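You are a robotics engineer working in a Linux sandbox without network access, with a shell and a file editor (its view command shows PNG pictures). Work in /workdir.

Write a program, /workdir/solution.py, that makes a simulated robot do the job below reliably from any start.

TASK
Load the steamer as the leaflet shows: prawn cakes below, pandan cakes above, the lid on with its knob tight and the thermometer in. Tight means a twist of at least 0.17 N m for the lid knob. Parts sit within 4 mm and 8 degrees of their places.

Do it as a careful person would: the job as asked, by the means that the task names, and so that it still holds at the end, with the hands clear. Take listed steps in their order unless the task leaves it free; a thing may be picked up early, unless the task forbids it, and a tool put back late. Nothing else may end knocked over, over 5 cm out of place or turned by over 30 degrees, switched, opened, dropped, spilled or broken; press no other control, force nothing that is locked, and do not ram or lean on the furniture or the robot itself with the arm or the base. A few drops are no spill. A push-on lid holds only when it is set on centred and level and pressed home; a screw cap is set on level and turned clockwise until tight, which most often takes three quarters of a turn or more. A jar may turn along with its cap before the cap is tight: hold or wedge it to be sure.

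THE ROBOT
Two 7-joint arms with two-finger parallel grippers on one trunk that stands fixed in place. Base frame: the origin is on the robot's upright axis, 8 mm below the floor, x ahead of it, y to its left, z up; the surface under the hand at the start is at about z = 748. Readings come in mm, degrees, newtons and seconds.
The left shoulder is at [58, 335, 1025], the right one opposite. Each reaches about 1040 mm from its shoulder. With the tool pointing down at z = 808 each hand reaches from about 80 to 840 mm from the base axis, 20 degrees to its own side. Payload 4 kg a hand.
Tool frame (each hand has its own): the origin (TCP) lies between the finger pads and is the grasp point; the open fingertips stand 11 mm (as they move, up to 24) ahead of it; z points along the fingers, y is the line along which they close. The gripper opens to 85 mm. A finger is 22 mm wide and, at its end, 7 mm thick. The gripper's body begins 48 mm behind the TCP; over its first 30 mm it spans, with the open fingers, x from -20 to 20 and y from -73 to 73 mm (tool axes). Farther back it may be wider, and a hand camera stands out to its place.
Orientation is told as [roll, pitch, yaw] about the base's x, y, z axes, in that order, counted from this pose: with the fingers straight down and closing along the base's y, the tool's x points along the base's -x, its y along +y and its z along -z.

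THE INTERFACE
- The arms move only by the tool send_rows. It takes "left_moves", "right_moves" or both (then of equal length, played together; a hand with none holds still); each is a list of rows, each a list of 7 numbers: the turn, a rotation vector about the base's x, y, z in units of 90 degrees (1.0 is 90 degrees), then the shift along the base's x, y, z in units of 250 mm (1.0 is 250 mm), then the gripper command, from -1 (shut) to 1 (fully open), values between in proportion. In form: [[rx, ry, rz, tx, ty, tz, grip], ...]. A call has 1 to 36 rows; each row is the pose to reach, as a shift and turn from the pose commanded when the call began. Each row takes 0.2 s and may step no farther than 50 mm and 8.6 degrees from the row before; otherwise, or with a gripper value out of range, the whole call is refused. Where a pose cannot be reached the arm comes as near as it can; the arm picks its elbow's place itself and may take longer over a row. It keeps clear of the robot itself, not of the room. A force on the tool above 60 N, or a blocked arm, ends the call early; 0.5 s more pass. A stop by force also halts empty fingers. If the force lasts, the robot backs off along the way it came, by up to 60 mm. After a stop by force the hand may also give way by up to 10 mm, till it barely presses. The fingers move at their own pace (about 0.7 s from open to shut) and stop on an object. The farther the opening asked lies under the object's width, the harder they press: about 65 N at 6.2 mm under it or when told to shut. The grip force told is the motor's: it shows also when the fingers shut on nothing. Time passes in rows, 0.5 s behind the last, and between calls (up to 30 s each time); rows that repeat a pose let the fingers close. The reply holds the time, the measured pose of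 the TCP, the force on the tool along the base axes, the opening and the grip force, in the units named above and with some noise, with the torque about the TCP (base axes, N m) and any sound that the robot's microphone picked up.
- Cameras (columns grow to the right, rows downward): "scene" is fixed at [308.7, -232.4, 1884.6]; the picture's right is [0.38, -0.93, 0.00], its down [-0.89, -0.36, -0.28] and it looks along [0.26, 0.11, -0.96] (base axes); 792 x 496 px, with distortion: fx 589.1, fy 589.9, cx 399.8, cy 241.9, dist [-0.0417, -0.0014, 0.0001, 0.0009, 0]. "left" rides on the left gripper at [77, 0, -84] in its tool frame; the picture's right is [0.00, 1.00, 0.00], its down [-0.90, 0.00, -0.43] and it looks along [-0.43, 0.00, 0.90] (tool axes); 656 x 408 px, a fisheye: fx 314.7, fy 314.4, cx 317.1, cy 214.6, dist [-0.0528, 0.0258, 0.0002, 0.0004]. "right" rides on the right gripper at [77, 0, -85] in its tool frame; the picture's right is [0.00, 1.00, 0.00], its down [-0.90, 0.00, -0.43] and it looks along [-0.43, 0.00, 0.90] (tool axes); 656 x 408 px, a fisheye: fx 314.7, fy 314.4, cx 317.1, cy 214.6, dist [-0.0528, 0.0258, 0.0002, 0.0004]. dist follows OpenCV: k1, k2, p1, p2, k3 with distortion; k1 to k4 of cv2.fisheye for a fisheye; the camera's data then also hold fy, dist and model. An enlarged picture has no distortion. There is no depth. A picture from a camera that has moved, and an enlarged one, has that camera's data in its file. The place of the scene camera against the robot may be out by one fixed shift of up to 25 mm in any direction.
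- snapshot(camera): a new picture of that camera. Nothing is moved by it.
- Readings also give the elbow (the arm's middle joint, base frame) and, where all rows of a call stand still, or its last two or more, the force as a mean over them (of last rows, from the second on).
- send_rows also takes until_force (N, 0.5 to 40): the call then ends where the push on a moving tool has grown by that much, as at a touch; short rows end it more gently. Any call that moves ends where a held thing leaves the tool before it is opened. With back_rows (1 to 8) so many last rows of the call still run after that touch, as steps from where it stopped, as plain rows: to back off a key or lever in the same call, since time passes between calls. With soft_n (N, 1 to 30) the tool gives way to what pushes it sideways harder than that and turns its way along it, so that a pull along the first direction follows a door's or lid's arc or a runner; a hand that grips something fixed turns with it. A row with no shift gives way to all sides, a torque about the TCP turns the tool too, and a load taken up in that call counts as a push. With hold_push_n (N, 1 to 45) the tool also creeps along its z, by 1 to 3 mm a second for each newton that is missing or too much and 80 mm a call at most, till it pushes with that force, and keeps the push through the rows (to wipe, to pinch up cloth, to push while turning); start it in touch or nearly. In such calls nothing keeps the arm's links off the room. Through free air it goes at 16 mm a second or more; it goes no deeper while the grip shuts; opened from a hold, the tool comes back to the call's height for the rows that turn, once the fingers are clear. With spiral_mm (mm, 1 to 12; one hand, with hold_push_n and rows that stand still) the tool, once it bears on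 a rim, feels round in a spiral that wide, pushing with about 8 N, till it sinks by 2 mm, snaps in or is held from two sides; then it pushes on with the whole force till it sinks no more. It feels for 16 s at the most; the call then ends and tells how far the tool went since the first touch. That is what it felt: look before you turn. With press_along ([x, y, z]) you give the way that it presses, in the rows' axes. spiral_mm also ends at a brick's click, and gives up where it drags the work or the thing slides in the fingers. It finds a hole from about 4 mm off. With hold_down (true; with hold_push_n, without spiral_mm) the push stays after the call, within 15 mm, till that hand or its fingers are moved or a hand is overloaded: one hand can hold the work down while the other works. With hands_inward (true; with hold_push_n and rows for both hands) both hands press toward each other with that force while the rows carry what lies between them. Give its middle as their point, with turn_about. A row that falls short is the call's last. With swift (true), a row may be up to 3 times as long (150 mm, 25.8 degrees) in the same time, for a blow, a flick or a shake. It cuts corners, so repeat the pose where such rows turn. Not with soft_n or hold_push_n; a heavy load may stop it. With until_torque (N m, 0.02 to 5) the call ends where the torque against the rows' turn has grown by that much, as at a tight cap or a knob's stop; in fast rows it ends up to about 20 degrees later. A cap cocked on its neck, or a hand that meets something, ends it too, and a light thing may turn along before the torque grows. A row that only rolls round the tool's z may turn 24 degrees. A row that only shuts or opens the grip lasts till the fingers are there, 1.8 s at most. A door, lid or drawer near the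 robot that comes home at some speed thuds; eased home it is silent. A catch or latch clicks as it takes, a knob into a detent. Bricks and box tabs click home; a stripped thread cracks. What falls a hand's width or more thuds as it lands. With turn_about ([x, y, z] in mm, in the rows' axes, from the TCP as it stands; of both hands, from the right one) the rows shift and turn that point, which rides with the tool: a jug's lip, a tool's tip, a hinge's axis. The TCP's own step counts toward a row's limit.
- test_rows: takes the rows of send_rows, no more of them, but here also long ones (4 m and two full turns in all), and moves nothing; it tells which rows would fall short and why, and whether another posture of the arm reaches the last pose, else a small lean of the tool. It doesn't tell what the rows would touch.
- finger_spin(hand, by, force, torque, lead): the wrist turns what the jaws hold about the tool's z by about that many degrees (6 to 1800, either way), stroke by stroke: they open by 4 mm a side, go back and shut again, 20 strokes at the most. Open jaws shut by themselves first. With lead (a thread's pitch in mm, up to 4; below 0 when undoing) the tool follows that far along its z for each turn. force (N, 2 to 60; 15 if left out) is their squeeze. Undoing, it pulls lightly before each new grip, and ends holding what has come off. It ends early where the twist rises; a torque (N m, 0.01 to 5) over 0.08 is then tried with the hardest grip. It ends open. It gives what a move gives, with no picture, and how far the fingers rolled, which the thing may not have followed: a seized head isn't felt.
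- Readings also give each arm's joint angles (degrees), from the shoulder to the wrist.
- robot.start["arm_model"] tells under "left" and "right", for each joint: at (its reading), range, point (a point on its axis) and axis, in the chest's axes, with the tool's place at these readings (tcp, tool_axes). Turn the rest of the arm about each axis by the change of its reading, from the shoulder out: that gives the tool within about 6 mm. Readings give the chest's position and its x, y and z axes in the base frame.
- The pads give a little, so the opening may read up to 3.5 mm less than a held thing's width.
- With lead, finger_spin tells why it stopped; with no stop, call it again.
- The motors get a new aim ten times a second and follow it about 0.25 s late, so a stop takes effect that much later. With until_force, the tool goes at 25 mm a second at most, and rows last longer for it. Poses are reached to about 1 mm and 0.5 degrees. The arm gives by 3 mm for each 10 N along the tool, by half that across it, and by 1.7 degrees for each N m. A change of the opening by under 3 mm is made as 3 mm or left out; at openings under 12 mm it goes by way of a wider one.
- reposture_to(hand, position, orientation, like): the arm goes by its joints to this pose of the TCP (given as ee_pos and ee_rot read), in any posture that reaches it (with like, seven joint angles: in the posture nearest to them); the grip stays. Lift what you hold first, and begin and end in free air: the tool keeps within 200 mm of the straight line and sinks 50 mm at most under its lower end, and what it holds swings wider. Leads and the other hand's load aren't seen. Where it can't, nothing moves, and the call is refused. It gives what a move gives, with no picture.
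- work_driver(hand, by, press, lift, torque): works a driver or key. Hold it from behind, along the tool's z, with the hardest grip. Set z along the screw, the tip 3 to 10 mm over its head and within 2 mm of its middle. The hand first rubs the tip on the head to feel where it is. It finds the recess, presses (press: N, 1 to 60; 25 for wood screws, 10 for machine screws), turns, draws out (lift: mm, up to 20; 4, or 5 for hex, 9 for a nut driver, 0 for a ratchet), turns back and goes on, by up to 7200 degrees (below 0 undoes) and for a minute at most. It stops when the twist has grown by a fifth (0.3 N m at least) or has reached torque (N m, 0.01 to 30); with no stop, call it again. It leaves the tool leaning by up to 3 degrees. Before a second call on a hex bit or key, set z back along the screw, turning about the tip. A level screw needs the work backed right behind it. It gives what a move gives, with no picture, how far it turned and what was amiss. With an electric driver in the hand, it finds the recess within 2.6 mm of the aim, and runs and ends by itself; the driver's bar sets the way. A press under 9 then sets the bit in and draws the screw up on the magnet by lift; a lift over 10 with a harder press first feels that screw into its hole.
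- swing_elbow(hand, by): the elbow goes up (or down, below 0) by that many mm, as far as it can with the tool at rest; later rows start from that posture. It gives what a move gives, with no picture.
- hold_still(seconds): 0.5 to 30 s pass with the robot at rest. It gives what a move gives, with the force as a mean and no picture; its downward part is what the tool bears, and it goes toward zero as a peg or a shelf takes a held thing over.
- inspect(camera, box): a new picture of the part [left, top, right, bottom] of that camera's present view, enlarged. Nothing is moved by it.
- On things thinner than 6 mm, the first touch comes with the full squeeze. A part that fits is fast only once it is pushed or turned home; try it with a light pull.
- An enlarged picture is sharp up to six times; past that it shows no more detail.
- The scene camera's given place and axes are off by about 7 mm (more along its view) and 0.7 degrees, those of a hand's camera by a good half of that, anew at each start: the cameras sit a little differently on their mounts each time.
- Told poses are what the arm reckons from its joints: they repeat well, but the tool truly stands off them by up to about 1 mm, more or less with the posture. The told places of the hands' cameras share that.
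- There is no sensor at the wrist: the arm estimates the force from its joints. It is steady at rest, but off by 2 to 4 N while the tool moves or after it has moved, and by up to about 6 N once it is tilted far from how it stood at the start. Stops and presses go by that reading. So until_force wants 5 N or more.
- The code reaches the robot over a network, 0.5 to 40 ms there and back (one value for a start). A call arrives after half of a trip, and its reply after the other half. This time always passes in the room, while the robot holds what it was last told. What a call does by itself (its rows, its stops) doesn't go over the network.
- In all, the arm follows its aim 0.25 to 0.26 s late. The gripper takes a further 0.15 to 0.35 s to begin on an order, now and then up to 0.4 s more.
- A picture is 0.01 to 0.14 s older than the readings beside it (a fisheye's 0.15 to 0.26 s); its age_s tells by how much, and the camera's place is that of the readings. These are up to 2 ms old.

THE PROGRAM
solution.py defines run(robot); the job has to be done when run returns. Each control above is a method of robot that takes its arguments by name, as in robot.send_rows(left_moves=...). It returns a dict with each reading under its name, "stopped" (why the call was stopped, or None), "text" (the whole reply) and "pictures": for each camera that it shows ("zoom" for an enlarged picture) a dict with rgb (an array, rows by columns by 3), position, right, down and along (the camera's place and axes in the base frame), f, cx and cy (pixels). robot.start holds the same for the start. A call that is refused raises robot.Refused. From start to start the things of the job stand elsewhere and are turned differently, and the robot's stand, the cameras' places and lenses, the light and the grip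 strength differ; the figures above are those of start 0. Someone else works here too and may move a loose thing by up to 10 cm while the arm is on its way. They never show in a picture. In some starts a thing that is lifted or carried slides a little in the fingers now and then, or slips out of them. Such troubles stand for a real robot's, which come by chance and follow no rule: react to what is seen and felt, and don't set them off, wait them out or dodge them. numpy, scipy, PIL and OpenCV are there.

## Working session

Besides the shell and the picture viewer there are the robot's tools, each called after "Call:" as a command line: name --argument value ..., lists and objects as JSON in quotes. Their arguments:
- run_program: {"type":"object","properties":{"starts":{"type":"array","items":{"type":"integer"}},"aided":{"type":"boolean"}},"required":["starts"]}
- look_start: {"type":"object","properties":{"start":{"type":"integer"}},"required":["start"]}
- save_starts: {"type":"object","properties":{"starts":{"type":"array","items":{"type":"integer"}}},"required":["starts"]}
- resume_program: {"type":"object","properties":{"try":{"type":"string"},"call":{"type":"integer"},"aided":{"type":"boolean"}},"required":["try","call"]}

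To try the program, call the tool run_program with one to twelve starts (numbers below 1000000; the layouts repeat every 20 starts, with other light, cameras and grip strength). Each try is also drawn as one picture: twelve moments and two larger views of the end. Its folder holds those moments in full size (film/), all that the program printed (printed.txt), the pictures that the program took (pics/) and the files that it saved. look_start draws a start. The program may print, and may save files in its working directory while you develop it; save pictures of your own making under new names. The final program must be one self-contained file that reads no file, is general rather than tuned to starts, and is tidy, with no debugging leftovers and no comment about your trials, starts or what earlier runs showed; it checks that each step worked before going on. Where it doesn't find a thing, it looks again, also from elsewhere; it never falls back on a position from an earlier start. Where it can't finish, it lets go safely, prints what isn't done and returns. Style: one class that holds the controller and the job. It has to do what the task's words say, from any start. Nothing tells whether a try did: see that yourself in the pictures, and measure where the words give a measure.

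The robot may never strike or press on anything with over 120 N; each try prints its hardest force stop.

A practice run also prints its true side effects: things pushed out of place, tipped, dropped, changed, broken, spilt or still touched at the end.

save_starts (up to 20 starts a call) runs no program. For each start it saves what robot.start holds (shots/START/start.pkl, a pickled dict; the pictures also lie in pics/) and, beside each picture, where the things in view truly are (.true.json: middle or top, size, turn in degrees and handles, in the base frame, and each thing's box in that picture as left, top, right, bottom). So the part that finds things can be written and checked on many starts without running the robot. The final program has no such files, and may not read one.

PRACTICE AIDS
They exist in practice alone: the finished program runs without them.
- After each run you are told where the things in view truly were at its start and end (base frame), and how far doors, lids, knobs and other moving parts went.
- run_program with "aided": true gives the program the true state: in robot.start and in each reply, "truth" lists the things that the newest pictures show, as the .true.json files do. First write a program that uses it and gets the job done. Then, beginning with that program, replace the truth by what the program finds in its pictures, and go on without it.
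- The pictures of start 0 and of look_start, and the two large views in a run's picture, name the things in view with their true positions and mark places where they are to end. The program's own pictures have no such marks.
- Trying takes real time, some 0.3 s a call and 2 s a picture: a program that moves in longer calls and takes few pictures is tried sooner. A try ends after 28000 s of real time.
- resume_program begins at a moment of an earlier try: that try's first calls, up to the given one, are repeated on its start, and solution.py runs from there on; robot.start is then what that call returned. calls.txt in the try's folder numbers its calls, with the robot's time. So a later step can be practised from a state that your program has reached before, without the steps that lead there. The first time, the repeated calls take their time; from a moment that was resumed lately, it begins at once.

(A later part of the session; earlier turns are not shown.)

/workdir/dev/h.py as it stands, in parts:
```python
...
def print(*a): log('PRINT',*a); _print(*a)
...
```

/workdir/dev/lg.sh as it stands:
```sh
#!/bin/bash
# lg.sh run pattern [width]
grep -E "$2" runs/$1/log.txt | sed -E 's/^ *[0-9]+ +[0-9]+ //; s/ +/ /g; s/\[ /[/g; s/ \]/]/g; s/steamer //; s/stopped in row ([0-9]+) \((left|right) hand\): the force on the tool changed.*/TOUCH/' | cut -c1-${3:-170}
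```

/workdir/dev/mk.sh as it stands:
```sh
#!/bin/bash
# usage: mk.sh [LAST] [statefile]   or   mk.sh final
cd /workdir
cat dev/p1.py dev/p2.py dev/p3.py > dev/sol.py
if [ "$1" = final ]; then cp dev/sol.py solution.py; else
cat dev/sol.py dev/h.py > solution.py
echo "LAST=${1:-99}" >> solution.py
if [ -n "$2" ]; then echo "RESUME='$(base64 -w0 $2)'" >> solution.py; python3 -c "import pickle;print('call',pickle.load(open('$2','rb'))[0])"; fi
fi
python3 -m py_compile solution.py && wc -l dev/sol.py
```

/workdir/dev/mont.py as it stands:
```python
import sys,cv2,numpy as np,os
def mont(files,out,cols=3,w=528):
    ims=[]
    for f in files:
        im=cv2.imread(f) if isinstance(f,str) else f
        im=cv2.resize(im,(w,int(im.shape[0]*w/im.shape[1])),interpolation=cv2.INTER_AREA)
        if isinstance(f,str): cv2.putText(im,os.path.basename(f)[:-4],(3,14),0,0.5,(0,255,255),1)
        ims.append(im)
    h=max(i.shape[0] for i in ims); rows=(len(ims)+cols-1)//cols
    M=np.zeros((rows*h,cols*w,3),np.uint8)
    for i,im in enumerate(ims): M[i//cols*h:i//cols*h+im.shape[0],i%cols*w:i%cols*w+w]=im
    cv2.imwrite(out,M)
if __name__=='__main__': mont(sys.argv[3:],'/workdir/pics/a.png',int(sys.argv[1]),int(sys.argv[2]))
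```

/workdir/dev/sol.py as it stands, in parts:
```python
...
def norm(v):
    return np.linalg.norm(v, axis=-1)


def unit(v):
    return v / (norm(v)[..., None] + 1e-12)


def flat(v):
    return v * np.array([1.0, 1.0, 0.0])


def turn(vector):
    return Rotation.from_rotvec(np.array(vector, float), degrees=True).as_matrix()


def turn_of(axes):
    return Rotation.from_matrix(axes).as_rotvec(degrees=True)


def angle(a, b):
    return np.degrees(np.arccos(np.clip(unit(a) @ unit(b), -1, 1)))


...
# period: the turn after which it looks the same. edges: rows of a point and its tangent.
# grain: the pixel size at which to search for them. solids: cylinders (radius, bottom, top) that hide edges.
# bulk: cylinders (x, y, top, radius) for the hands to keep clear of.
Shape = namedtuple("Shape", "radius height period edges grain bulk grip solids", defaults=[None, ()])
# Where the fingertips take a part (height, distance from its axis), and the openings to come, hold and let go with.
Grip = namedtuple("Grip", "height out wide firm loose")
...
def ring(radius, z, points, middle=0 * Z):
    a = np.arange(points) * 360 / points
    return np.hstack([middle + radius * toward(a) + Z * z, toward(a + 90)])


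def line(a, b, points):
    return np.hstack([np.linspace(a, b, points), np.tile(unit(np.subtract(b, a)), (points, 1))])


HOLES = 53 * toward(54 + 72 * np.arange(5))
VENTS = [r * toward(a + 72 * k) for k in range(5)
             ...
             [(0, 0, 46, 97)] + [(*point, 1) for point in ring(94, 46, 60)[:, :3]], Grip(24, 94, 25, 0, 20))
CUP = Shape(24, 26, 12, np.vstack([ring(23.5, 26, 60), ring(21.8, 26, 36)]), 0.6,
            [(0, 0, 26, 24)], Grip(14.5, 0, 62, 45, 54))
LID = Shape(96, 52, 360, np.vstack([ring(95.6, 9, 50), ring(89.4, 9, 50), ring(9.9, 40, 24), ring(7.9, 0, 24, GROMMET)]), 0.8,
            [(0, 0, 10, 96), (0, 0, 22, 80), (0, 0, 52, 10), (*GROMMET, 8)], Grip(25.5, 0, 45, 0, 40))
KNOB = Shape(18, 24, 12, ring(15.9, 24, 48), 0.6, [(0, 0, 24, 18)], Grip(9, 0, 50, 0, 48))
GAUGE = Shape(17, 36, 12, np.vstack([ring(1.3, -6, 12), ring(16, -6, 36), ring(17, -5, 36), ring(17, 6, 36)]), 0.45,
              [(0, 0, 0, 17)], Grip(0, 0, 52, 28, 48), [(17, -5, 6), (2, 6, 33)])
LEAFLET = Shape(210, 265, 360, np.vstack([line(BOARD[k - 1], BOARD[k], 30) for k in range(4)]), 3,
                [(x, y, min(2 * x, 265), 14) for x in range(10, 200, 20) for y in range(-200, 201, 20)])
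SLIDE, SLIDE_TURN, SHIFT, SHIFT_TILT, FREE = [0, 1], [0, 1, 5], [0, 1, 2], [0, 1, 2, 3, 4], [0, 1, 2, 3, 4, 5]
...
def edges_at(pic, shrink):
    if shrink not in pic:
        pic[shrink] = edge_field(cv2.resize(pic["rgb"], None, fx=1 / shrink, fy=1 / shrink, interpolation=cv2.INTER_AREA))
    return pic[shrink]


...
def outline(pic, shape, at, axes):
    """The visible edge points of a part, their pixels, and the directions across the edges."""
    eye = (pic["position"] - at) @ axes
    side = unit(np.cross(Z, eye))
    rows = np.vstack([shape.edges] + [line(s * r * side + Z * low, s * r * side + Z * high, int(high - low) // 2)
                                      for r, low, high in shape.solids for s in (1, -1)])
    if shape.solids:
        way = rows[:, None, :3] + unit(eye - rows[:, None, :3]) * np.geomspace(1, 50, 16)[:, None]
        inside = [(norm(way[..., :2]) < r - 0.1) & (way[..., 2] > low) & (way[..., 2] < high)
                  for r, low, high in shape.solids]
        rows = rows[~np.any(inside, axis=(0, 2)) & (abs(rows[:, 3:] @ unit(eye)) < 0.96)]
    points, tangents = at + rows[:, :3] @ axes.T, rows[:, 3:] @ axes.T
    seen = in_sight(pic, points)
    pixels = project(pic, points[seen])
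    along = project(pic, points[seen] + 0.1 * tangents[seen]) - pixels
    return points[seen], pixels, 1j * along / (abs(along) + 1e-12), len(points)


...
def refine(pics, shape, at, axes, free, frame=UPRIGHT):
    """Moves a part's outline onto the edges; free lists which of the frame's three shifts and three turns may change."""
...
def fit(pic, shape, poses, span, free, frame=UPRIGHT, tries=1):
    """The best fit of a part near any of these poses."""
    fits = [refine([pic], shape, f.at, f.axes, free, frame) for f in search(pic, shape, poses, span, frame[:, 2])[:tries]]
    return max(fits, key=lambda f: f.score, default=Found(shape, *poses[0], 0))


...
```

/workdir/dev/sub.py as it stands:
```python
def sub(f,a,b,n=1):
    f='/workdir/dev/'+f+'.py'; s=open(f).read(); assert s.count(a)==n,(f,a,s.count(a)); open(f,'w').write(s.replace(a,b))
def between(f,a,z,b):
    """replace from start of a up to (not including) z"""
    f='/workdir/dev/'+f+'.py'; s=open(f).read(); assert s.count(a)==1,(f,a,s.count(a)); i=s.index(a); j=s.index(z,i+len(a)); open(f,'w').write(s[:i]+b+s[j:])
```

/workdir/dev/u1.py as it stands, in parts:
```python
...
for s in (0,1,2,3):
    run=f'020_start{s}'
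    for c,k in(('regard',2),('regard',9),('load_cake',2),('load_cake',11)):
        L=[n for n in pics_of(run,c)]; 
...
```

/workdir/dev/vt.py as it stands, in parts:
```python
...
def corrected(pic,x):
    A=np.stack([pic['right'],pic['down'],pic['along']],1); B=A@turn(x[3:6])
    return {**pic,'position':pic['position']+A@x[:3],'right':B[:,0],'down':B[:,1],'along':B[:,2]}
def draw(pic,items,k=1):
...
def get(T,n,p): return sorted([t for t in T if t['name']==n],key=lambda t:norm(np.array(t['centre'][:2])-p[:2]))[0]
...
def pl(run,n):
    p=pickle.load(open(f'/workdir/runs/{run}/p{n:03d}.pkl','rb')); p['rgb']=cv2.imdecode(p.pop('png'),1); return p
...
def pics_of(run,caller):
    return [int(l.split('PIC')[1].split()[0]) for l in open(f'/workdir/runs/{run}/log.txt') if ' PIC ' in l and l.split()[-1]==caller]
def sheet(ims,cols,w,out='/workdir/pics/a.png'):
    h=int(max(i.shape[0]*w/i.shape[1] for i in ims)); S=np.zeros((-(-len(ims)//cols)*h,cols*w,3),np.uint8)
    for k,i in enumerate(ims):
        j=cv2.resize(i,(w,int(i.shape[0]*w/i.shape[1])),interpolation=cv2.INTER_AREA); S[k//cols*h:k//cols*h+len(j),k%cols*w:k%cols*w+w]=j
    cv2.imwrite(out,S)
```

View /workdir/pics/a.png

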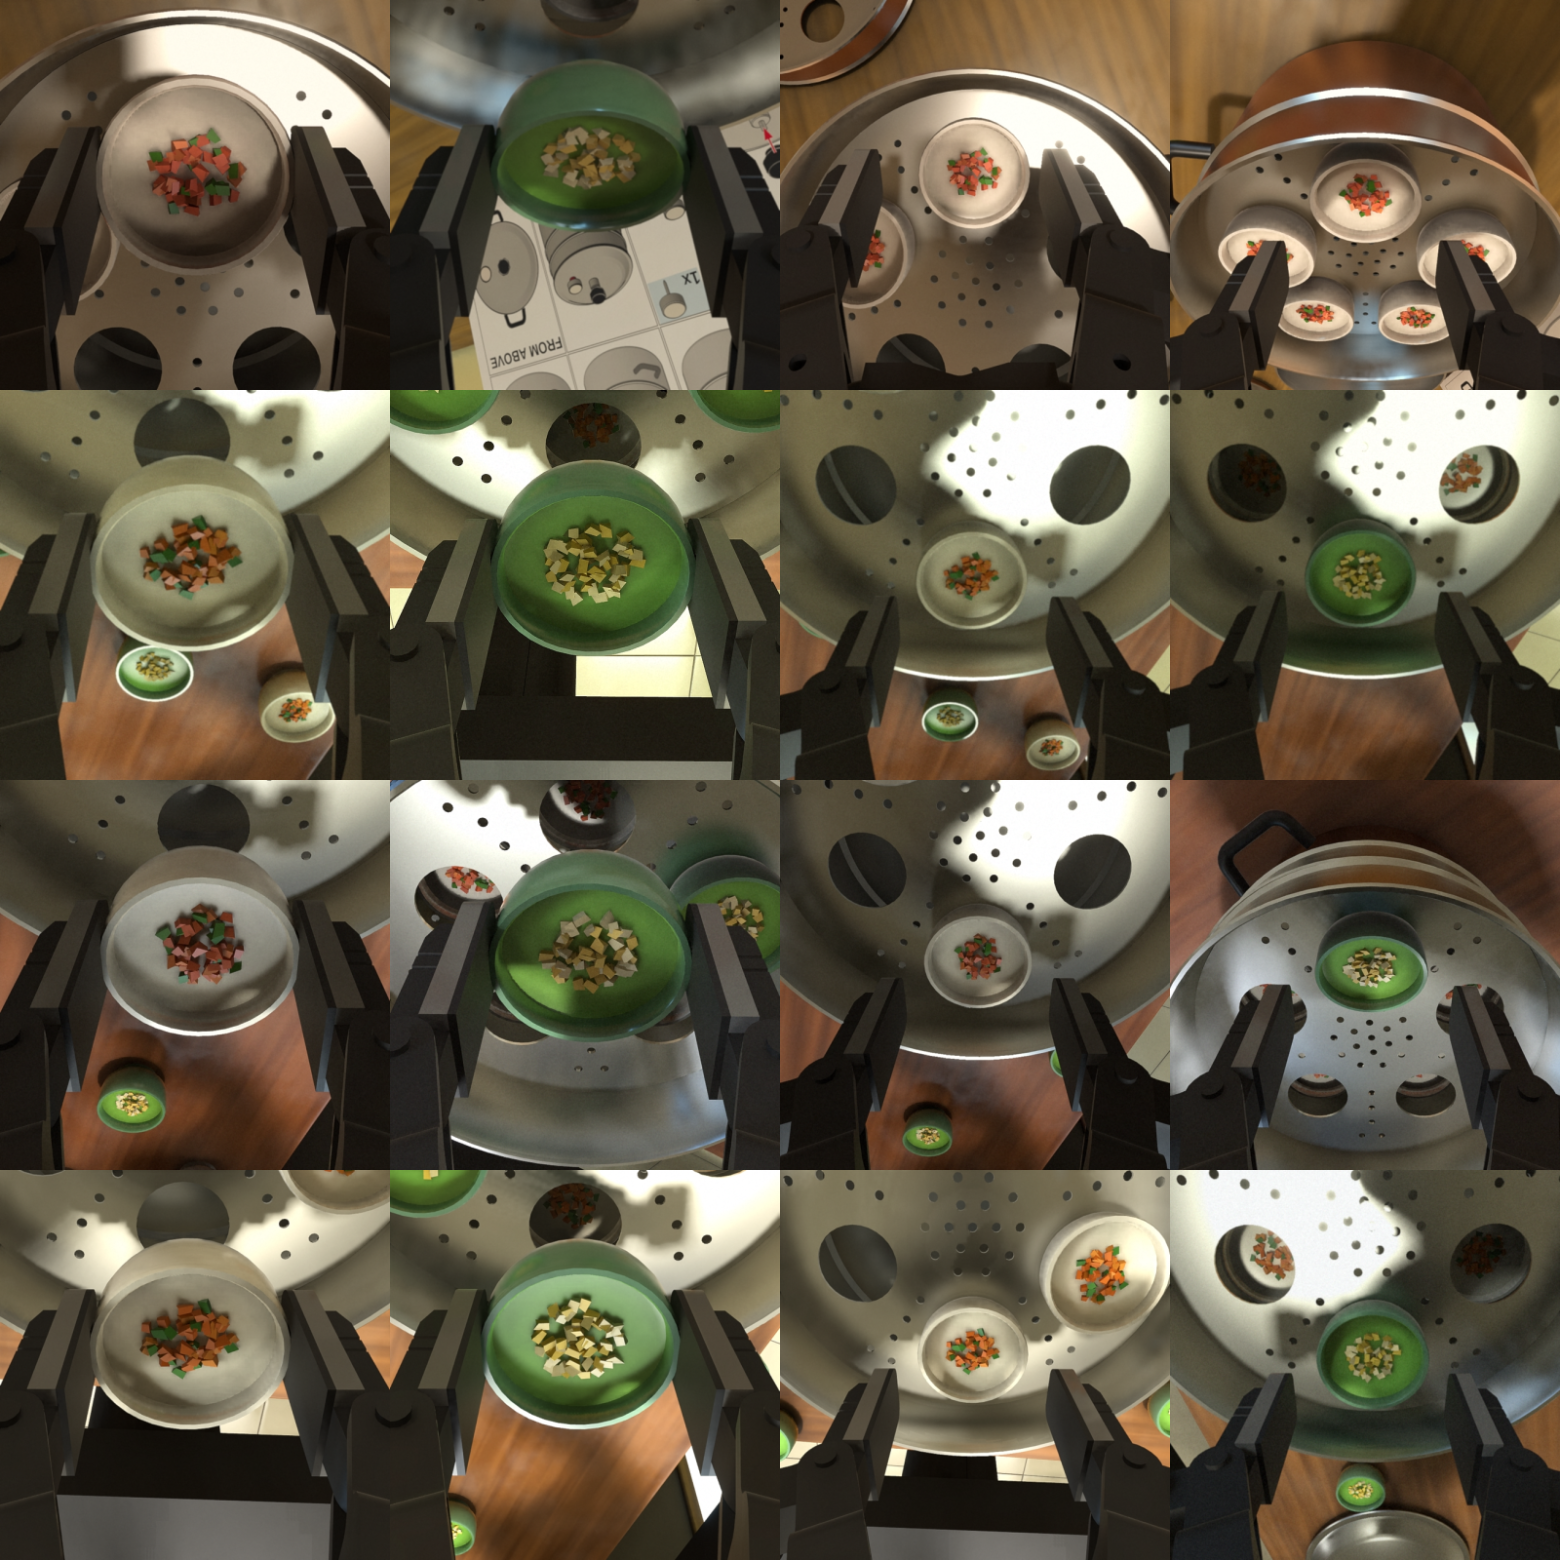

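```bash
cd /workdir && cat > dev/u3.py <<'E'
from vt import *
H=np.zeros((160,240)); k=0
for s in (0,1,2,3,4):
    run=f'020_start{s}'
    for n in pics_of(run,'regard'):
        p=pl(run,n)
        if p.get('model')=='fisheye': continue
        at,ax=p['held']; L=[t for t in p['truth'] if t['name'].endswith('cake') and norm(at+13*Z-t['centre'])<6]
        if not L or L[0]['tilt']>1 or angle(ax[:,2],Z)>1: continue
        f=refine([p],CUP,at,ax,SLIDE); 
        if k<12: print(at+13*Z-L[0]['centre'],f.at-at)
        at=f.at; k+=1
        F=edges_at(p,1); r,c=np.nonzero(abs(F)>0.004); px=c+1j*r; d=np.exp(.5j*np.angle(F[r,c]))
        def R(px): return p['along']+((px.real-p['cx'])/p['f'])[:,None]*np.array(p['right'])+((px.imag-p['cy'])/p['f'])[:,None]*np.array(p['down'])
        a,b=R(px),R(px+1j*d); N=unit(np.cross(a,b)); cen=at+Z*20; h=N@(p['position']-cen); N*=np.sign(h)[:,None]; h=abs(h)
        miss=norm(np.cross(unit(a),cen-p['position'])); ok=miss<h*1.12
        th=np.degrees(np.arcsin(N[:,2]))
        H+=np.histogram2d(h[ok],th[ok],[160,240],[[12,28],[-60,60]],weights=(abs(F[r,c])/(abs(F[r,c])+.02))[ok])[0]
print(k)
H=cv2.GaussianBlur(H,(0,0),0.8); H/=H.max(0)+1e-6+0.05*H.max(); im=cv2.cvtColor(np.uint8(255*cv2.resize(H,None,fx=5,fy=5)),cv2.COLOR_GRAY2BGR)
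for v in range(12,28): cv2.putText(im,str(v),(0,(v-12)*50+5),0,.5,(0,255,255)); im[(v-12)*50,::6]=(0,255,255)
for v in range(-60,60,10): cv2.putText(im,str(v),((v+60)*10,15),0,.5,(0,255,255)); im[::6,(v+60)*10]=(0,255,255)
t=np.radians(np.arange(-60,60,1.))
for r,z in((23.5,26),(21.8,26),(21.2,20)):
    for a,h in zip(np.degrees(t),r*np.cos(t)+(z-20)*np.sin(t)): cv2.circle(im,(int((a+60)*10),int((h-12)*50)),2,(0,0,255),-1)
cv2.imwrite('pics/a.png',im)
E
python3 dev/u3.py
```

```text
[ 0.2  -0.42 -0.1 ] [-0.43  0.54  0.  ]
[ 0.03 -1.51 -0.09] [ 0.69 -0.53  0.  ]
[ 0.49 -0.22  0.59] [-0.23  0.12  0.  ]
[-0.59 -1.4   0.42] [0.42 0.06 0.  ]
[-0.18 -1.33  0.19] [ 0.62 -0.18  0.  ]
[-0.33  0.92  0.79] [ 0.13 -0.78  0.  ]
[-1.04  0.5   0.01] [ 0.62 -0.98  0.  ]
[ 0.01 -0.37  0.29] [0.31 0.46 0.  ]
[ 0.39 -0.54  0.29] [0.24 0.5  0.  ]
[0.11 0.8  0.01] [-0.17 -0.84  0.  ]
[0.7  0.03 1.02] [-0.36  0.25  0.  ]
[ 0.39 -0.51  0.72] [0.04 0.41 0.  ]
48
```

View /workdir/pics/a.png

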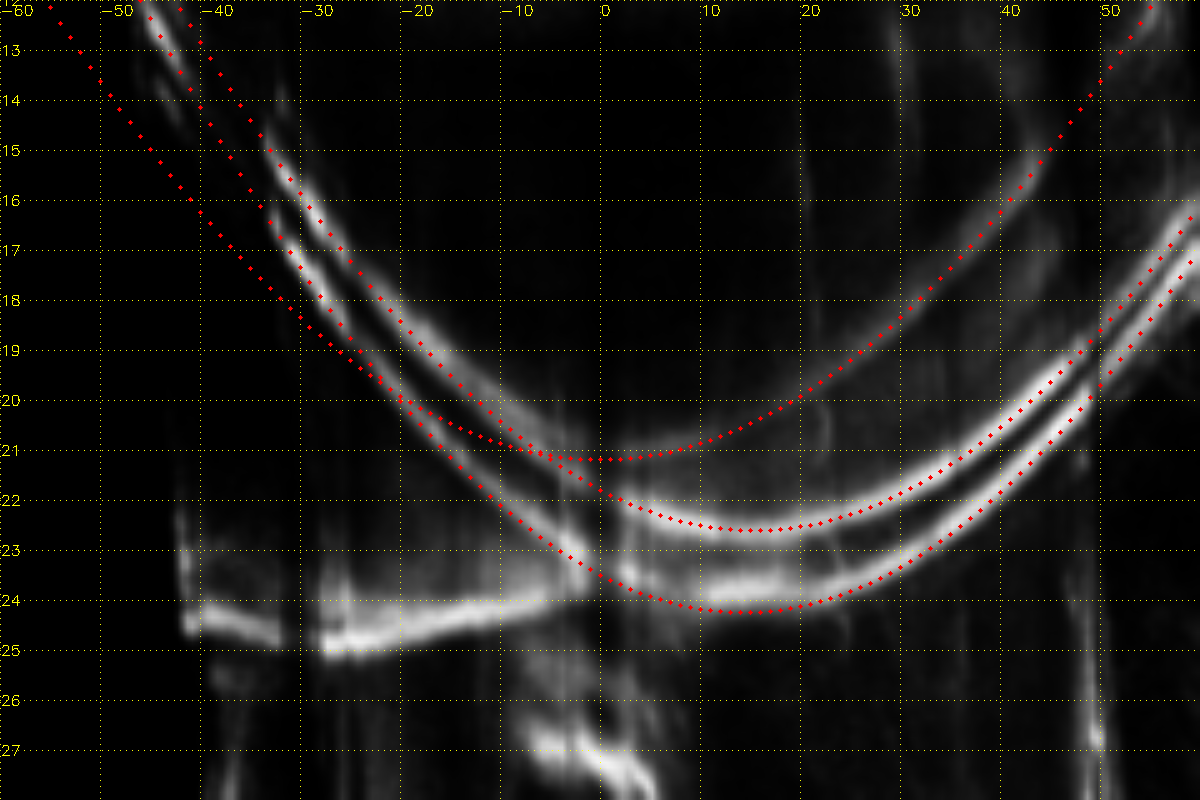

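```bash
cd /workdir && for s in 0 1 2 3 4; do echo == $s; dev/lg.sh 020_start$s "fit regard cake|fit load_cake" | sed -E 's/\[[^]]*\] yaw [-0-9.]+//; s/yaw 0.0 //; s/fit //; s/ cake / /;s/load_cake/L/;s/regard/R/;s/score //' | awk '{t=$4; tt=$NF; d=t-tt; if (d>3||d<-3||tt>2) print}'; done | head -60
```

```text
== 0
#90 R  tilt 12.1 0.77 ERR [-0.6 1.4 -5.4] ttilt 0
#96 L  tilt 12.1 0.90 ERR [-1.7 -0.9 0.5] ttilt 11
#111 R  tilt 9.1 0.76 ERR [-1.2 -3.1 -2.7] ttilt 11
#208 L  tilt 25.6 0.55 ERR [-1. -2.9 -4.1] ttilt 22
#223 R  tilt 19.1 0.79 ERR [-0.7 -0.1 -0.6] ttilt 22
#229 L  tilt 9.2 0.90 ERR [0.6 0.5 1.9] ttilt 7
#244 R  tilt 11.4 0.86 ERR [1. -0.9 0.6] ttilt 7
#250 L  tilt 5.5 0.82 ERR [-2. -1. -3.7] ttilt 0
#308 R  tilt 3.1 0.79 ERR [-1.3 0.4 -2.6] ttilt 0
== 1
#72 R  tilt 3.9 0.76 ERR [-1.7 0.1 -2.6] ttilt 0
#100 R  tilt 3.1 0.70 ERR [-1.9 -1.1 -3.] ttilt 0
#201 R  tilt 19.9 0.74 ERR [-1.8 0.7 -1.2] ttilt 0
#207 L  tilt 20.1 0.91 ERR [0.2 -0.9 -0.] ttilt 20
#222 R  tilt 10.6 0.62 ERR [-0.7 -0.2 -4.6] ttilt 17
#228 L  tilt 16.7 0.87 ERR [0.7 -0.3 0.9] ttilt 17
#256 R  tilt 11.6 0.39 ERR [8.2 5.8 -4.4] ttilt 36
#262 L  tilt 19.0 0.79 ERR [0.6 -0.5 0.1] ttilt 21
#316 R  tilt 28.9 0.81 ERR [-1.5 3.8 -1.] ttilt 10
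#322 L  tilt 20.5 0.89 ERR [-3.7 0.4 1.3] ttilt 20
#337 R  tilt 21.6 0.73 ERR [-0.6 2.2 -5.3] ttilt 23
#343 L  tilt 25.9 0.68 ERR [1.7 2.9 -5.3] ttilt 24
#358 R  tilt 2.6 0.65 ERR [2. 0.3 -4.6] ttilt 20
#364 L  tilt 15.1 0.72 ERR [0.1 -0.8 0.5] ttilt 18
#379 R  tilt 8.3 0.64 ERR [1.6 -0.7 -1.4] ttilt 15
#385 L  tilt 18.1 0.76 ERR [0.2 0.1 -2.1] ttilt 18
#401 R  tilt 37.1 0.72 ERR [-5. 2. -2.8] ttilt 0
== 2
#167 L  tilt 8.9 0.76 ERR [-0.5 1. -5.1] ttilt 16
#181 R  tilt 13.2 0.81 ERR [-0.8 3.1 -2.4] ttilt 14
#195 R  tilt 3.2 0.81 ERR [0.3 1.7 -1.4] ttilt 0
== 3
#145 R  tilt 3.2 0.82 ERR [-0.9 -0.9 -3.1] ttilt 0
== 4
#129 R  tilt 3.3 0.79 ERR [1.5 0.1 0.3] ttilt 0
#143 R  tilt 3.9 0.78 ERR [-1.5 -0.8 -2.9] ttilt 0
#204 R  tilt 19.6 0.70 ERR [-1.1 1. -1.8] ttilt 0
#210 L  tilt 17.5 0.83 ERR [0.4 -0.1 0.7] ttilt 17
#224 R  tilt 5.6 0.64 ERR [3.4 -1.3 -1.] ttilt 18
```

```bash
cd /workdir && for s in 0 2 3 4; do echo == $s; dev/lg.sh 020_start$s "regard (lid|steamer)|grasp lid|closely lid|steady_top steamer lid|knob_on lid" | sed -E 's/\[[^]]*\] yaw [-0-9.]+//; s/yaw 0.0 //; s/fit //; s/score //' ; done | head -60; cat > dev/u1.py <<'E'
from vt import *
ims=[]
for s in (0,2,3,4):
    run=f'020_start{s}'
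    for n in pics_of(run,'regard'):
        p=pl(run,n)
        if any(t['name']=='lid knob' and norm(p['held'][0]-t['centre'])<20 for t in p['truth']):
            ims.append(p['rgb'][...,::-1]); ims.append(pl(run,n+1)['rgb'][100:400,170:470,::-1]); break
sheet(ims,4,390)
E
python3 dev/u1.py
```

```text
== 0
#58 regard tier  tilt 0.6 0.88 ERR [0.3 0.4 0.8] yaw 0.1 ttilt 1
#174 regard tier  tilt 0.9 0.81 ERR [0.6 0.7 0.4] yaw 0.2 ttilt 1
#328 regard lid  tilt 0.6 0.81 ERR [0.1 0.8 0.2] yaw -1.2 ttilt 0
#337 locate knob_on lid knob  tilt 0.0 0.00 ERR [-111.2 406.3 186.8] ttilt 0
#341 locate look_closely lid knob  tilt 0.0 0.94 ERR [0.1 -0.2 0.3] ttilt 0
#344 grasp lid knob  tilt 0.0 0.91 ERR [0.1 -0.1 0.3] ttilt 0
#350 regard lid knob  tilt 15.3 0.92 ERR [1.8 0.5 3.3] ttilt 0
#351 steady_top lid  tilt 0.0 0.66 ERR [0.5 -0.1 0.3] yaw 0.4 ttilt 0
#381 locate knob_on lid knob  tilt 0.0 0.18 ERR [-116.3 412.6 186.8] ttilt 0
#383 locate look_closely lid knob  tilt 0.0 0.91 ERR [0. 0.4 0.3] ttilt 0
#386 grasp lid knob  tilt 0.0 0.94 ERR [0.2 -0.2 0.3] ttilt 0
#392 regard lid knob  tilt 34.1 0.90 ERR [-4.5 -1.9 1.3] ttilt 0
#393 steady_top lid  tilt 0.0 0.60 ERR [0.7 0.4 0.3] yaw 0.7 ttilt 0
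#424 locate knob_on lid knob  tilt 0.0 0.30 ERR [-120.9 427.6 186.8] ttilt 0
#426 locate look_closely lid knob  tilt 0.0 0.92 ERR [0.1 0.7 0.3] ttilt 0
#429 grasp lid knob  tilt 0.0 0.93 ERR [0.9 0.2 0.3] ttilt 0
#435 regard lid knob  tilt 0.1 0.82 ERR [0.5 0.1 -0.8] ttilt 0
#436 steady_top lid  tilt 0.0 0.68 ERR [0.7 -0.2 0.3] yaw 0.1 ttilt 0
#443 locate knob_on lid knob  tilt 0.0 0.93 ERR [0.7 -0.5 -1.4] ttilt 0
== 2
#58 regard tier  tilt 0.4 0.90 ERR [0.1 0.5 0.8] yaw 0.2 ttilt 0
#147 regard tier  tilt 0.3 0.75 ERR [0.5 1.4 1.4] yaw -0.6 ttilt 0
#263 regard lid  tilt 1.3 0.80 ERR [0.9 0.9 1.3] yaw 5.7 ttilt 0
#277 regard lid  tilt 1.1 0.81 ERR [0.7 1.1 0.4] yaw -2.6 ttilt 0
#291 regard lid  tilt 0.3 0.83 ERR [-0.1 1.6 0.4] yaw -4.7 ttilt 0
#305 regard lid  tilt 0.4 0.84 ERR [0.3 0.8 0.3] yaw -1.7 ttilt 1
#314 locate knob_on lid knob  tilt 0.0 0.00 ERR [-67.6 496.7 187.] ttilt 0
#318 locate look_closely lid knob  tilt 0.0 0.98 ERR [1. 0.8 0.5] ttilt 0
#321 grasp lid knob  tilt 0.0 0.98 ERR [1.4 0.3 0.5] ttilt 0
#327 regard lid knob  tilt 9.8 0.84 ERR [2.6 2.4 4.6] ttilt 0
#328 steady_top lid  tilt 0.0 0.71 ERR [0.2 1.1 0.5] yaw -0.3 ttilt 0
#358 locate knob_on lid knob  tilt 0.0 0.31 ERR [-63.7 508. 187.] ttilt 0
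#360 locate look_closely lid knob  tilt 0.0 0.98 ERR [0.8 0.7 0.5] ttilt 0
#363 grasp lid knob  tilt 0.0 0.97 ERR [1.6 -0.1 0.5] ttilt 0
#369 regard lid knob  tilt 0.1 0.86 ERR [1. 1.3 0.1] ttilt 0
#370 steady_top lid  tilt 0.0 0.73 ERR [0. 0.6 0.5] yaw -0.1 ttilt 0
#377 locate knob_on lid knob  tilt 0.0 0.91 ERR [0.2 0.1 -0.9] ttilt 0
#495 steady_top lid  tilt 3.0 0.15 ERR [-1.8 4.8 1.2] yaw 2.5 ttilt 0
#515 steady_top lid  tilt 1.7 0.43 ERR [-0.8 3.8 0.9] ttilt 0
== 3
#73 regard tier  tilt 0.5 0.86 ERR [1. -0.2 -0.4] yaw 0.1 ttilt 0
#164 regard tier  tilt 0.4 0.81 ERR [-0.1 -1. 0.1] yaw -0.5 ttilt 0
#260 regard lid  tilt 0.5 0.87 ERR [0.7 -1.1 1.4] yaw -0.3 ttilt 0
#269 locate knob_on lid knob  tilt 0.0 0.00 ERR [-241.8 337.4 186.6] ttilt 0
#273 locate look_closely lid knob  tilt 0.0 0.84 ERR [-0.5 -1.4 0.1] ttilt 0
#276 grasp lid knob  tilt 0.0 0.92 ERR [-0.6 -1.7 0.1] ttilt 0
#282 regard lid knob  tilt 0.6 0.87 ERR [0.1 -0.5 -0.2] ttilt 0
#283 steady_top lid  tilt 0.0 0.78 ERR [-0.1 -0.6 0.1] yaw 0.1 ttilt 0
#290 locate knob_on lid knob  tilt 0.0 0.92 ERR [0.7 -0.7 -1.4] ttilt 0
== 4
#58 regard tier  tilt 0.4 0.85 ERR [0. 0.1 0.4] ttilt 0
#162 regard tier  tilt 0.2 0.85 ERR [0.5 0.5 0.5] yaw -0.2 ttilt 0
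#278 regard lid  tilt 0.6 0.84 ERR [0.5 -0. 1.1] yaw 1.4 ttilt 0
#287 locate knob_on lid knob  tilt 0.0 0.17 ERR [-85.4 367.4 187.5] ttilt 0
#291 locate look_closely lid knob  tilt 0.0 0.00 ERR [-1.1 0.6 1.] ttilt 0
#293 locate look_closely lid knob  tilt 0.0 0.00 ERR [-17.3 183.5 1.] ttilt 0
#300 locate look_closely lid knob  tilt 0.0 0.92 ERR [-0.9 0.4 1.] ttilt 0
#303 grasp lid knob  tilt 0.0 0.96 ERR [-0.7 -0.2 1.] ttilt 0
#309 regard lid knob  tilt 1.0 0.85 ERR [1.3 0.2 0.4] ttilt 0
```

View /workdir/pics/a.png

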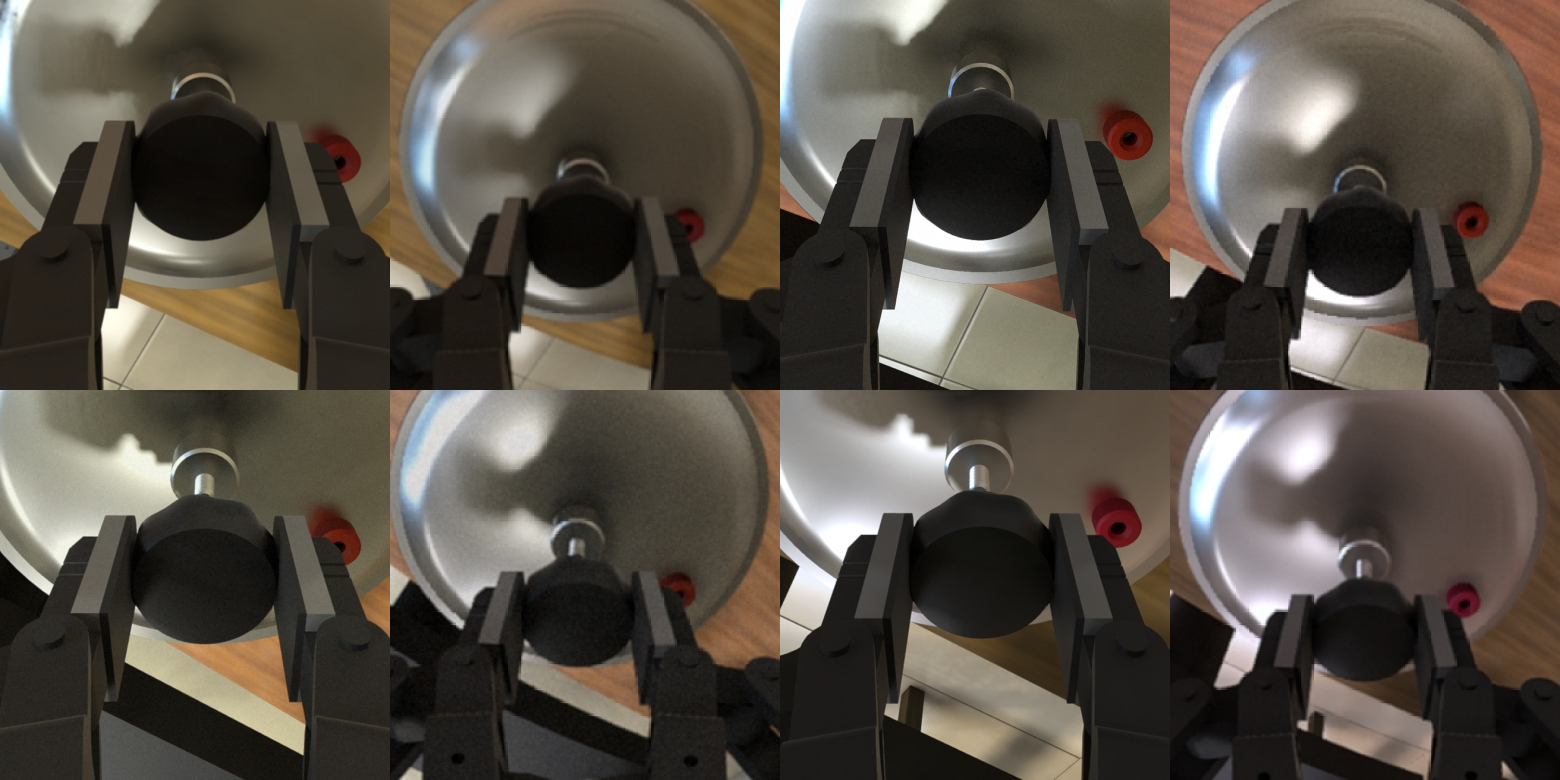

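```bash
cd /workdir && cat > dev/u4.py <<'E'
from vt import *
H=np.zeros((160,240)); k=0; ims=[]
for s in (0,2,3,4):
    run=f'020_start{s}'
    for n in pics_of(run,'regard')+pics_of(run,'grasp'):
        p=pl(run,n)
        if p.get('model')=='fisheye': continue
        L=[t for t in p['truth'] if t['name']=='lid knob' and norm(p['hand'][0]+p['hand'][1][:,2]*40-t['centre'])<35]
        if not L: continue
        at=p['held'][0] if p['held'] else np.array(L[0]['centre'])-12*Z
        f=refine([p],KNOB,at,UPRIGHT,SLIDE); print(f.at-at,'%.2f'%f.score,end=';')
        if not p['held'] and len(ims)<3: ims.append(p['rgb'][150:450,180:480,::-1])
        at=f.at; k+=1
        F=edges_at(p,1); r,c=np.nonzero(abs(F)>0.004); px=c+1j*r; d=np.exp(.5j*np.angle(F[r,c]))
        def R(px): return p['along']+((px.real-p['cx'])/p['f'])[:,None]*np.array(p['right'])+((px.imag-p['cy'])/p['f'])[:,None]*np.array(p['down'])
        a,b=R(px),R(px+1j*d); N=unit(np.cross(a,b)); cen=at+Z*20; h=N@(p['position']-cen); N*=np.sign(h)[:,None]; h=abs(h)
        miss=norm(np.cross(unit(a),cen-p['position'])); ok=miss<h*1.2
        th=np.degrees(np.arcsin(N[:,2]))
        H+=np.histogram2d(h[ok],th[ok],[160,240],[[8,24],[-60,60]],weights=(abs(F[r,c])/(abs(F[r,c])+.02))[ok])[0]
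H=cv2.GaussianBlur(H,(0,0),0.8); H/=H.max(0)+1e-6+0.05*H.max(); im=cv2.cvtColor(np.uint8(255*cv2.resize(H,None,fx=4,fy=3)),cv2.COLOR_GRAY2BGR)
for v in range(8,24): cv2.putText(im,str(v),(0,(v-8)*30+5),0,.5,(0,255,255)); im[(v-8)*30,::6]=(0,255,255)
for v in range(-60,60,10): cv2.putText(im,str(v),((v+60)*8,15),0,.5,(0,255,255)); im[::6,(v+60)*8]=(0,255,255)
t=np.radians(np.arange(-60,60,1.))
for r,z in((15.9,24),(17,12),(10,0)):
    for a,h in zip(np.degrees(t),r*np.cos(t)+(z-20)*np.sin(t)): cv2.circle(im,(int((a+60)*8),int((h-8)*30)),1,(0,0,255),-1)
cv2.imwrite('pics/a.png',np.vstack([im,np.hstack([cv2.resize(np.uint8(255*(i/255)**.6),(320,320)) for i in ims])]))
E
python3 dev/u4.py
```

```text
[0.45 1.1  0.  ] 0.88;[0.7  0.63 0.  ] 0.86;[0.69 0.38 0.  ] 0.81;[ 0.06 -0.09  0.  ] 0.91;[ 0.16 -0.17  0.  ] 0.94;[0.83 0.25 0.  ] 0.94;[-0.2  -0.15  0.  ] 0.83;[-0.35  0.29  0.  ] 0.83;[-0.24 -0.29  0.  ] 0.40;[1.35 0.05 0.  ] 0.97;[ 0.45 -0.82  0.  ] 0.88;[-0.59 -1.64  0.  ] 0.92;[0.36 0.49 0.  ] 0.82;[-1.   0.2  0. ] 0.95;
```

View /workdir/pics/a.png

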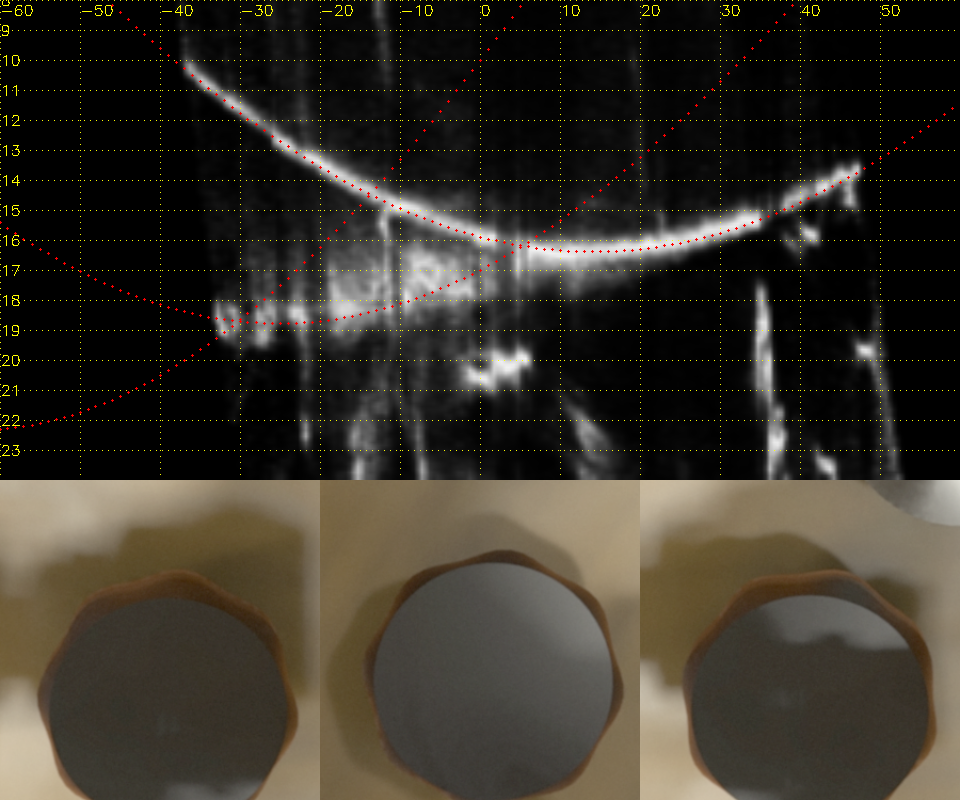

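```bash
cd /workdir && python3 - <<'E'
import sys; sys.path.insert(0,'dev')
from sub import *
sub('p1','''grain: the pixel size at which to search for them. solids: cylinders (radius, bottom, top) that hide edges.''','''grain: the pixel size at which to search for them. contour: gives the edges that depend on the eye's place.''')
sub('p1','''grip solids", defaults=[None, ()])''','''grip contour", defaults=[None, None])''')
sub('p1','''HOLES = 53 *''','''def belly(eye, radius, z, bend, points):
    """The outline of a rounded underside: a tube of radius bend that runs round a ring."""
    rows = ring(radius, z, points)
    out, away = unit(flat(rows[:, :3])), eye - rows[:, :3]
    sight = (away * out).sum(1) + 1j * away[:, 2]
    slope = np.angle(sight) - np.arccos(np.minimum(bend / abs(sight), 1))
    rows[:, :3] += bend * (out * np.cos(slope)[:, None] + Z * np.sin(slope)[:, None])
    return rows[slope < -0.1]


def cup_contour(eye):
    cake = ring(21.1, 20, 24)
    at_rim = cake[:, :3] + (eye - cake[:, :3]) * 6 / (eye[2] - 20)
    return np.vstack([belly(eye, 12.4, 14.2, 11.1, 60), cake[norm(flat(at_rim)) < 20.5]])


def gauge_contour(eye):
    dial, stem, side = (17, -5, 6), (2, 6, 33), unit(np.cross(Z, eye))
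    rows = np.vstack([ring(1.3, -6, 12), ring(16, -6, 36), ring(17, -5, 36), ring(17, 6, 36)]
                     + [line(s * r * side + Z * low, s * r * side + Z * high, (high - low) // 2)
                        for r, low, high in (dial, stem) for s in (1, -1)])
    way = rows[:, None, :3] + unit(eye - rows[:, None, :3]) * np.geomspace(1, 50, 16)[:, None]
    inside = [(norm(way[..., :2]) < r - 0.1) & (way[..., 2] > low) & (way[..., 2] < high) for r, low, high in (dial, stem)]
    return rows[~np.any(inside, axis=(0, 2)) & (abs(rows[:, 3:] @ unit(eye)) < 0.96)]


HOLES = 53 *''')
between('p1','CUP = Shape(','LID = Shape','''CUP = Shape(24, 26, 12, np.vstack([ring(23.35, 26, 60), ring(21.75, 26, 48)]), 0.6,
            [(0, 0, 26, 24)], Grip(14.5, 0, 62, 45, 54), cup_contour)
''')
between('p1','KNOB = Shape(','LEAFLET = Shape','''KNOB = Shape(18, 24, 12, ring(15.9, 24, 60), 0.6, [(0, 0, 24, 18)], Grip(9, 0, 50, 0, 48),
             partial(belly, radius=16.8, z=12.2, bend=0, points=28))
GAUGE = Shape(17, 36, 12, np.zeros((0, 6)), 0.45, [(0, 0, 0, 17)], Grip(0, 0, 52, 28, 48), gauge_contour)
''')
between('p1','''    eye = (pic["position"] - at) @ axes
    side''','''    points, tangents =''','''    rows = np.vstack([shape.edges, shape.contour((pic["position"] - at) @ axes)]) if shape.contour else shape.edges
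''')
E
dev/mk.sh; cat > dev/u5.py <<'E'
from vt import *
rng=np.random.default_rng(0); R=[]
for s in (0,1,2,3,4):
    run=f'020_start{s}'
    for n in pics_of(run,'regard'):
        p=pl(run,n)
        if p.get('model')=='fisheye': continue
        at,ax=p['held']; L=[t for t in p['truth'] if t['name'][-4:] in('cake','knob') and norm(at+13*Z-t['centre'])<4]
        if not L or L[0]['tilt']>1 or angle(ax[:,2],Z)>1: continue
        sh=CUP if L[0]['name'][-1]=='e' else KNOB; tcp,axes=p['hand']; pads=tcp+14*axes[:,2]
        k=refine([p],sh,at,ax,[0,1,2,4],axes)
        P=turn(axes[:,1]*rng.uniform(-15,15)); a2=pads+P@(at-pads)+axes@(rng.uniform(-1,1,3)*[3,0,4]); x2=P@ax
        poses=[(pads+pv@(a2-pads)+sl*axes[:,2],pv@x2) for pv in turn(np.outer(range(-24,25,3),axes[:,1])) for sl in (-6,-3,0,3,6)]
        f=fit(p,sh,poses,8,[0,1,2,4],axes,tries=6)
        def d(f): return [*((f.at-at)@axes),turn_of(f.axes@ax.T)@axes[:,1],f.score]
        R.append(d(k)+d(f))
        if sh is KNOB or abs(R[-1][3])>2.5 or abs(R[-1][8])>2.5 or norm(f.at-at)>2.8: print(s,n,L[0]['name'][:6],np.array(R[-1]))
R=np.array(R); print(len(R),R.mean(0),R.std(0),R.min(0),sep='\n')
E
time python3 dev/u5.py
```

```text
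1153 dev/sol.pyTraceback (most recent call last):
  File "/workdir/dev/u5.py", line 10, in <module>
    sh=CUP if L[0]['name'][-1]=='e' else KNOB; tcp,axes=p['hand']; pads=tcp+14*axes[:,2]
                                               ^^^^^^^^
ValueError: too many values to unpack (expected 2)

real	0m0.439s
user	0m0.587s
sys	0m0.052s
```

```bash
cd /workdir && sed -i "s/tcp,axes=p\['hand'\]/tcp,axes,_=p['hand']/" dev/u5.py && time python3 dev/u5.py
```

```text
0 34 prawn  [ -4.71  -0.44  -0.42 -11.33   0.68  -0.85   0.01   5.01   4.29   0.69]
0 110 lid kn [  0.92   0.4   -1.76  -0.01   0.3   -1.43  -0.68  -3.79 -17.8    0.86]
0 117 lid kn [ 0.89 -0.28  0.88  1.52  0.89  0.56 -0.28  1.01  1.04  0.89]
0 124 lid kn [  0.2   -0.17  -1.58  -2.11   0.57   0.69  -0.25  -4.2  -13.06   0.85]
1 28 prawn  [-0.34  0.   -0.36 -0.21  0.75 -2.06  0.94  2.57 -0.48  0.71]
1 40 prawn  [-0.2  -0.08 -0.43  0.11  0.68  0.6  -0.04 -0.8   3.6   0.66]
2 40 prawn  [-2.41 -0.29  2.72 -1.18  0.62 -4.52  0.26  4.98 -2.26  0.6 ]
2 53 pandan [ 0.13 -0.89 -0.33 -0.06  0.81 -3.4  -1.68  2.94 -1.94  0.75]
2 101 lid kn [ -0.35   0.05   0.4    0.28   0.85  -5.43   0.21  -8.34 -31.91   0.87]
2 108 lid kn [ -0.72  -0.42   0.61   0.01   0.84  -1.28  -0.27  -4.99 -23.41   0.85]
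3 51 prawn  [-0.4   0.52  0.21 -0.34  0.75 -2.    1.34  3.48  0.11  0.75]
3 72 pandan [-0.32 -0.63  0.2  -0.15  0.84 -1.05 -0.31  2.59  0.71  0.78]
3 93 lid kn [0.26 0.87 0.09 0.64 0.87 0.26 0.87 0.09 0.64 0.87]
4 32 prawn  [-0.16  0.32 -0.68 -0.09  0.66 -3.85 -0.37  2.77 -2.35  0.64]
4 79 pandan [-0.13  0.05 -0.03 -0.18  0.77 -0.75  0.71  2.1   2.99  0.67]
4 100 lid kn [-0.23  0.09  1.1   0.18  0.82  1.89  0.05 -0.68  1.75  0.84]
55
[-0.33  0.06 -0.   -0.26  0.77 -0.69  0.12  0.14 -1.48  0.8 ]
[0.98 0.4  0.94 1.6  0.11 1.24 0.51 2.07 6.03 0.07]
[ -4.71  -0.89  -3.55 -11.33   0.3   -5.43  -1.68  -8.34 -31.91   0.6 ]
real	0m8.315s
user	0m15.650s
sys	0m0.240s
```

```bash
cd /workdir && sed -i "s/else KNOB; tcp/else KNOB; kn=sh is KNOB; sh=sh._replace(grain=float(sys.argv[1])); tcp/; s/if sh is KNOB or/if kn or/" dev/u5.py && python3 dev/u5.py 0.45;  python3 dev/u5.py 0.3
```

```text
0 34 prawn  [-1.22  0.69 -1.19 -3.37  0.69 -0.79  0.67 -0.59 -0.53  0.84]
0 65 pandan [-2.62 -0.08  1.89 -2.7   0.56 -0.8  -0.34 -0.06 -0.02  0.77]
0 110 lid kn [  0.61  -0.58  -0.93  -1.5    0.54   0.62  -0.69  -4.03 -13.91   0.85]
0 117 lid kn [  0.87  -0.28   0.89   1.5    0.82  -1.5   -0.26  -4.08 -14.96   0.82]
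0 124 lid kn [  0.14  -0.17  -1.56  -2.2    0.53  -1.92  -0.27  -4.83 -20.12   0.78]
2 40 prawn  [-1.45  0.36  0.56 -1.19  0.53 -3.28 -0.08  2.21  0.67  0.49]
2 101 lid kn [ -0.06   0.04   0.22   0.58   0.79  -5.36   0.23  -8.47 -32.05   0.87]
2 108 lid kn [-0.7  -0.42  0.59  0.03  0.83 -0.71 -0.42  0.6   0.02  0.83]
3 51 prawn  [-0.4   0.52  0.21 -0.34  0.78 -2.    0.49  0.07 -6.12  0.61]
3 93 lid kn [0.26 0.87 0.09 0.64 0.87 0.26 0.87 0.09 0.64 0.87]
4 100 lid kn [-0.21  0.09  1.09  0.2   0.82 -0.2   0.08  1.07  0.21  0.82]
55
[-0.28  0.08 -0.03 -0.17  0.75 -0.53  0.09 -0.32 -1.6   0.78]
[0.52 0.41 0.55 0.77 0.13 0.94 0.44 1.61 5.64 0.08]
[ -2.62  -0.89  -1.56  -3.37   0.32  -5.36  -0.89  -8.47 -32.05   0.49]
0 95 pandan [-2.32  0.22  0.92 -3.25  0.52 -0.4   0.64 -0.28  0.13  0.81]
0 110 lid kn [ 0.22 -0.68 -0.08 -1.24  0.62  1.17 -0.7   0.79  1.42  0.89]
0 117 lid kn [ 0.79 -0.28  0.92  1.38  0.82  0.88 -0.28  0.88  1.51  0.82]
0 124 lid kn [  0.15  -0.17  -1.55  -2.17   0.53   0.53  -0.26  -4.93 -15.18   0.79]
2 101 lid kn [  0.08   0.03   0.12   0.71   0.79  -5.38   0.23  -8.45 -32.04   0.87]
2 108 lid kn [-0.7  -0.42  0.59  0.03  0.83 -0.71 -0.42  0.6   0.02  0.83]
3 93 lid kn [0.26 0.87 0.09 0.64 0.87 0.26 0.87 0.09 0.64 0.87]
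4 100 lid kn [ 0.48  0.01 -0.78 -0.72  0.57 -0.21  0.08  1.08  0.2   0.82]
55
[-0.27  0.05  0.04 -0.17  0.74 -0.32  0.1  -0.28 -0.86  0.8 ]
[0.55 0.4  0.57 0.65 0.14 0.82 0.43 1.34 4.72 0.05]
[ -2.39  -0.89  -1.55  -3.25   0.33  -5.38  -0.89  -8.45 -32.04   0.69]
```

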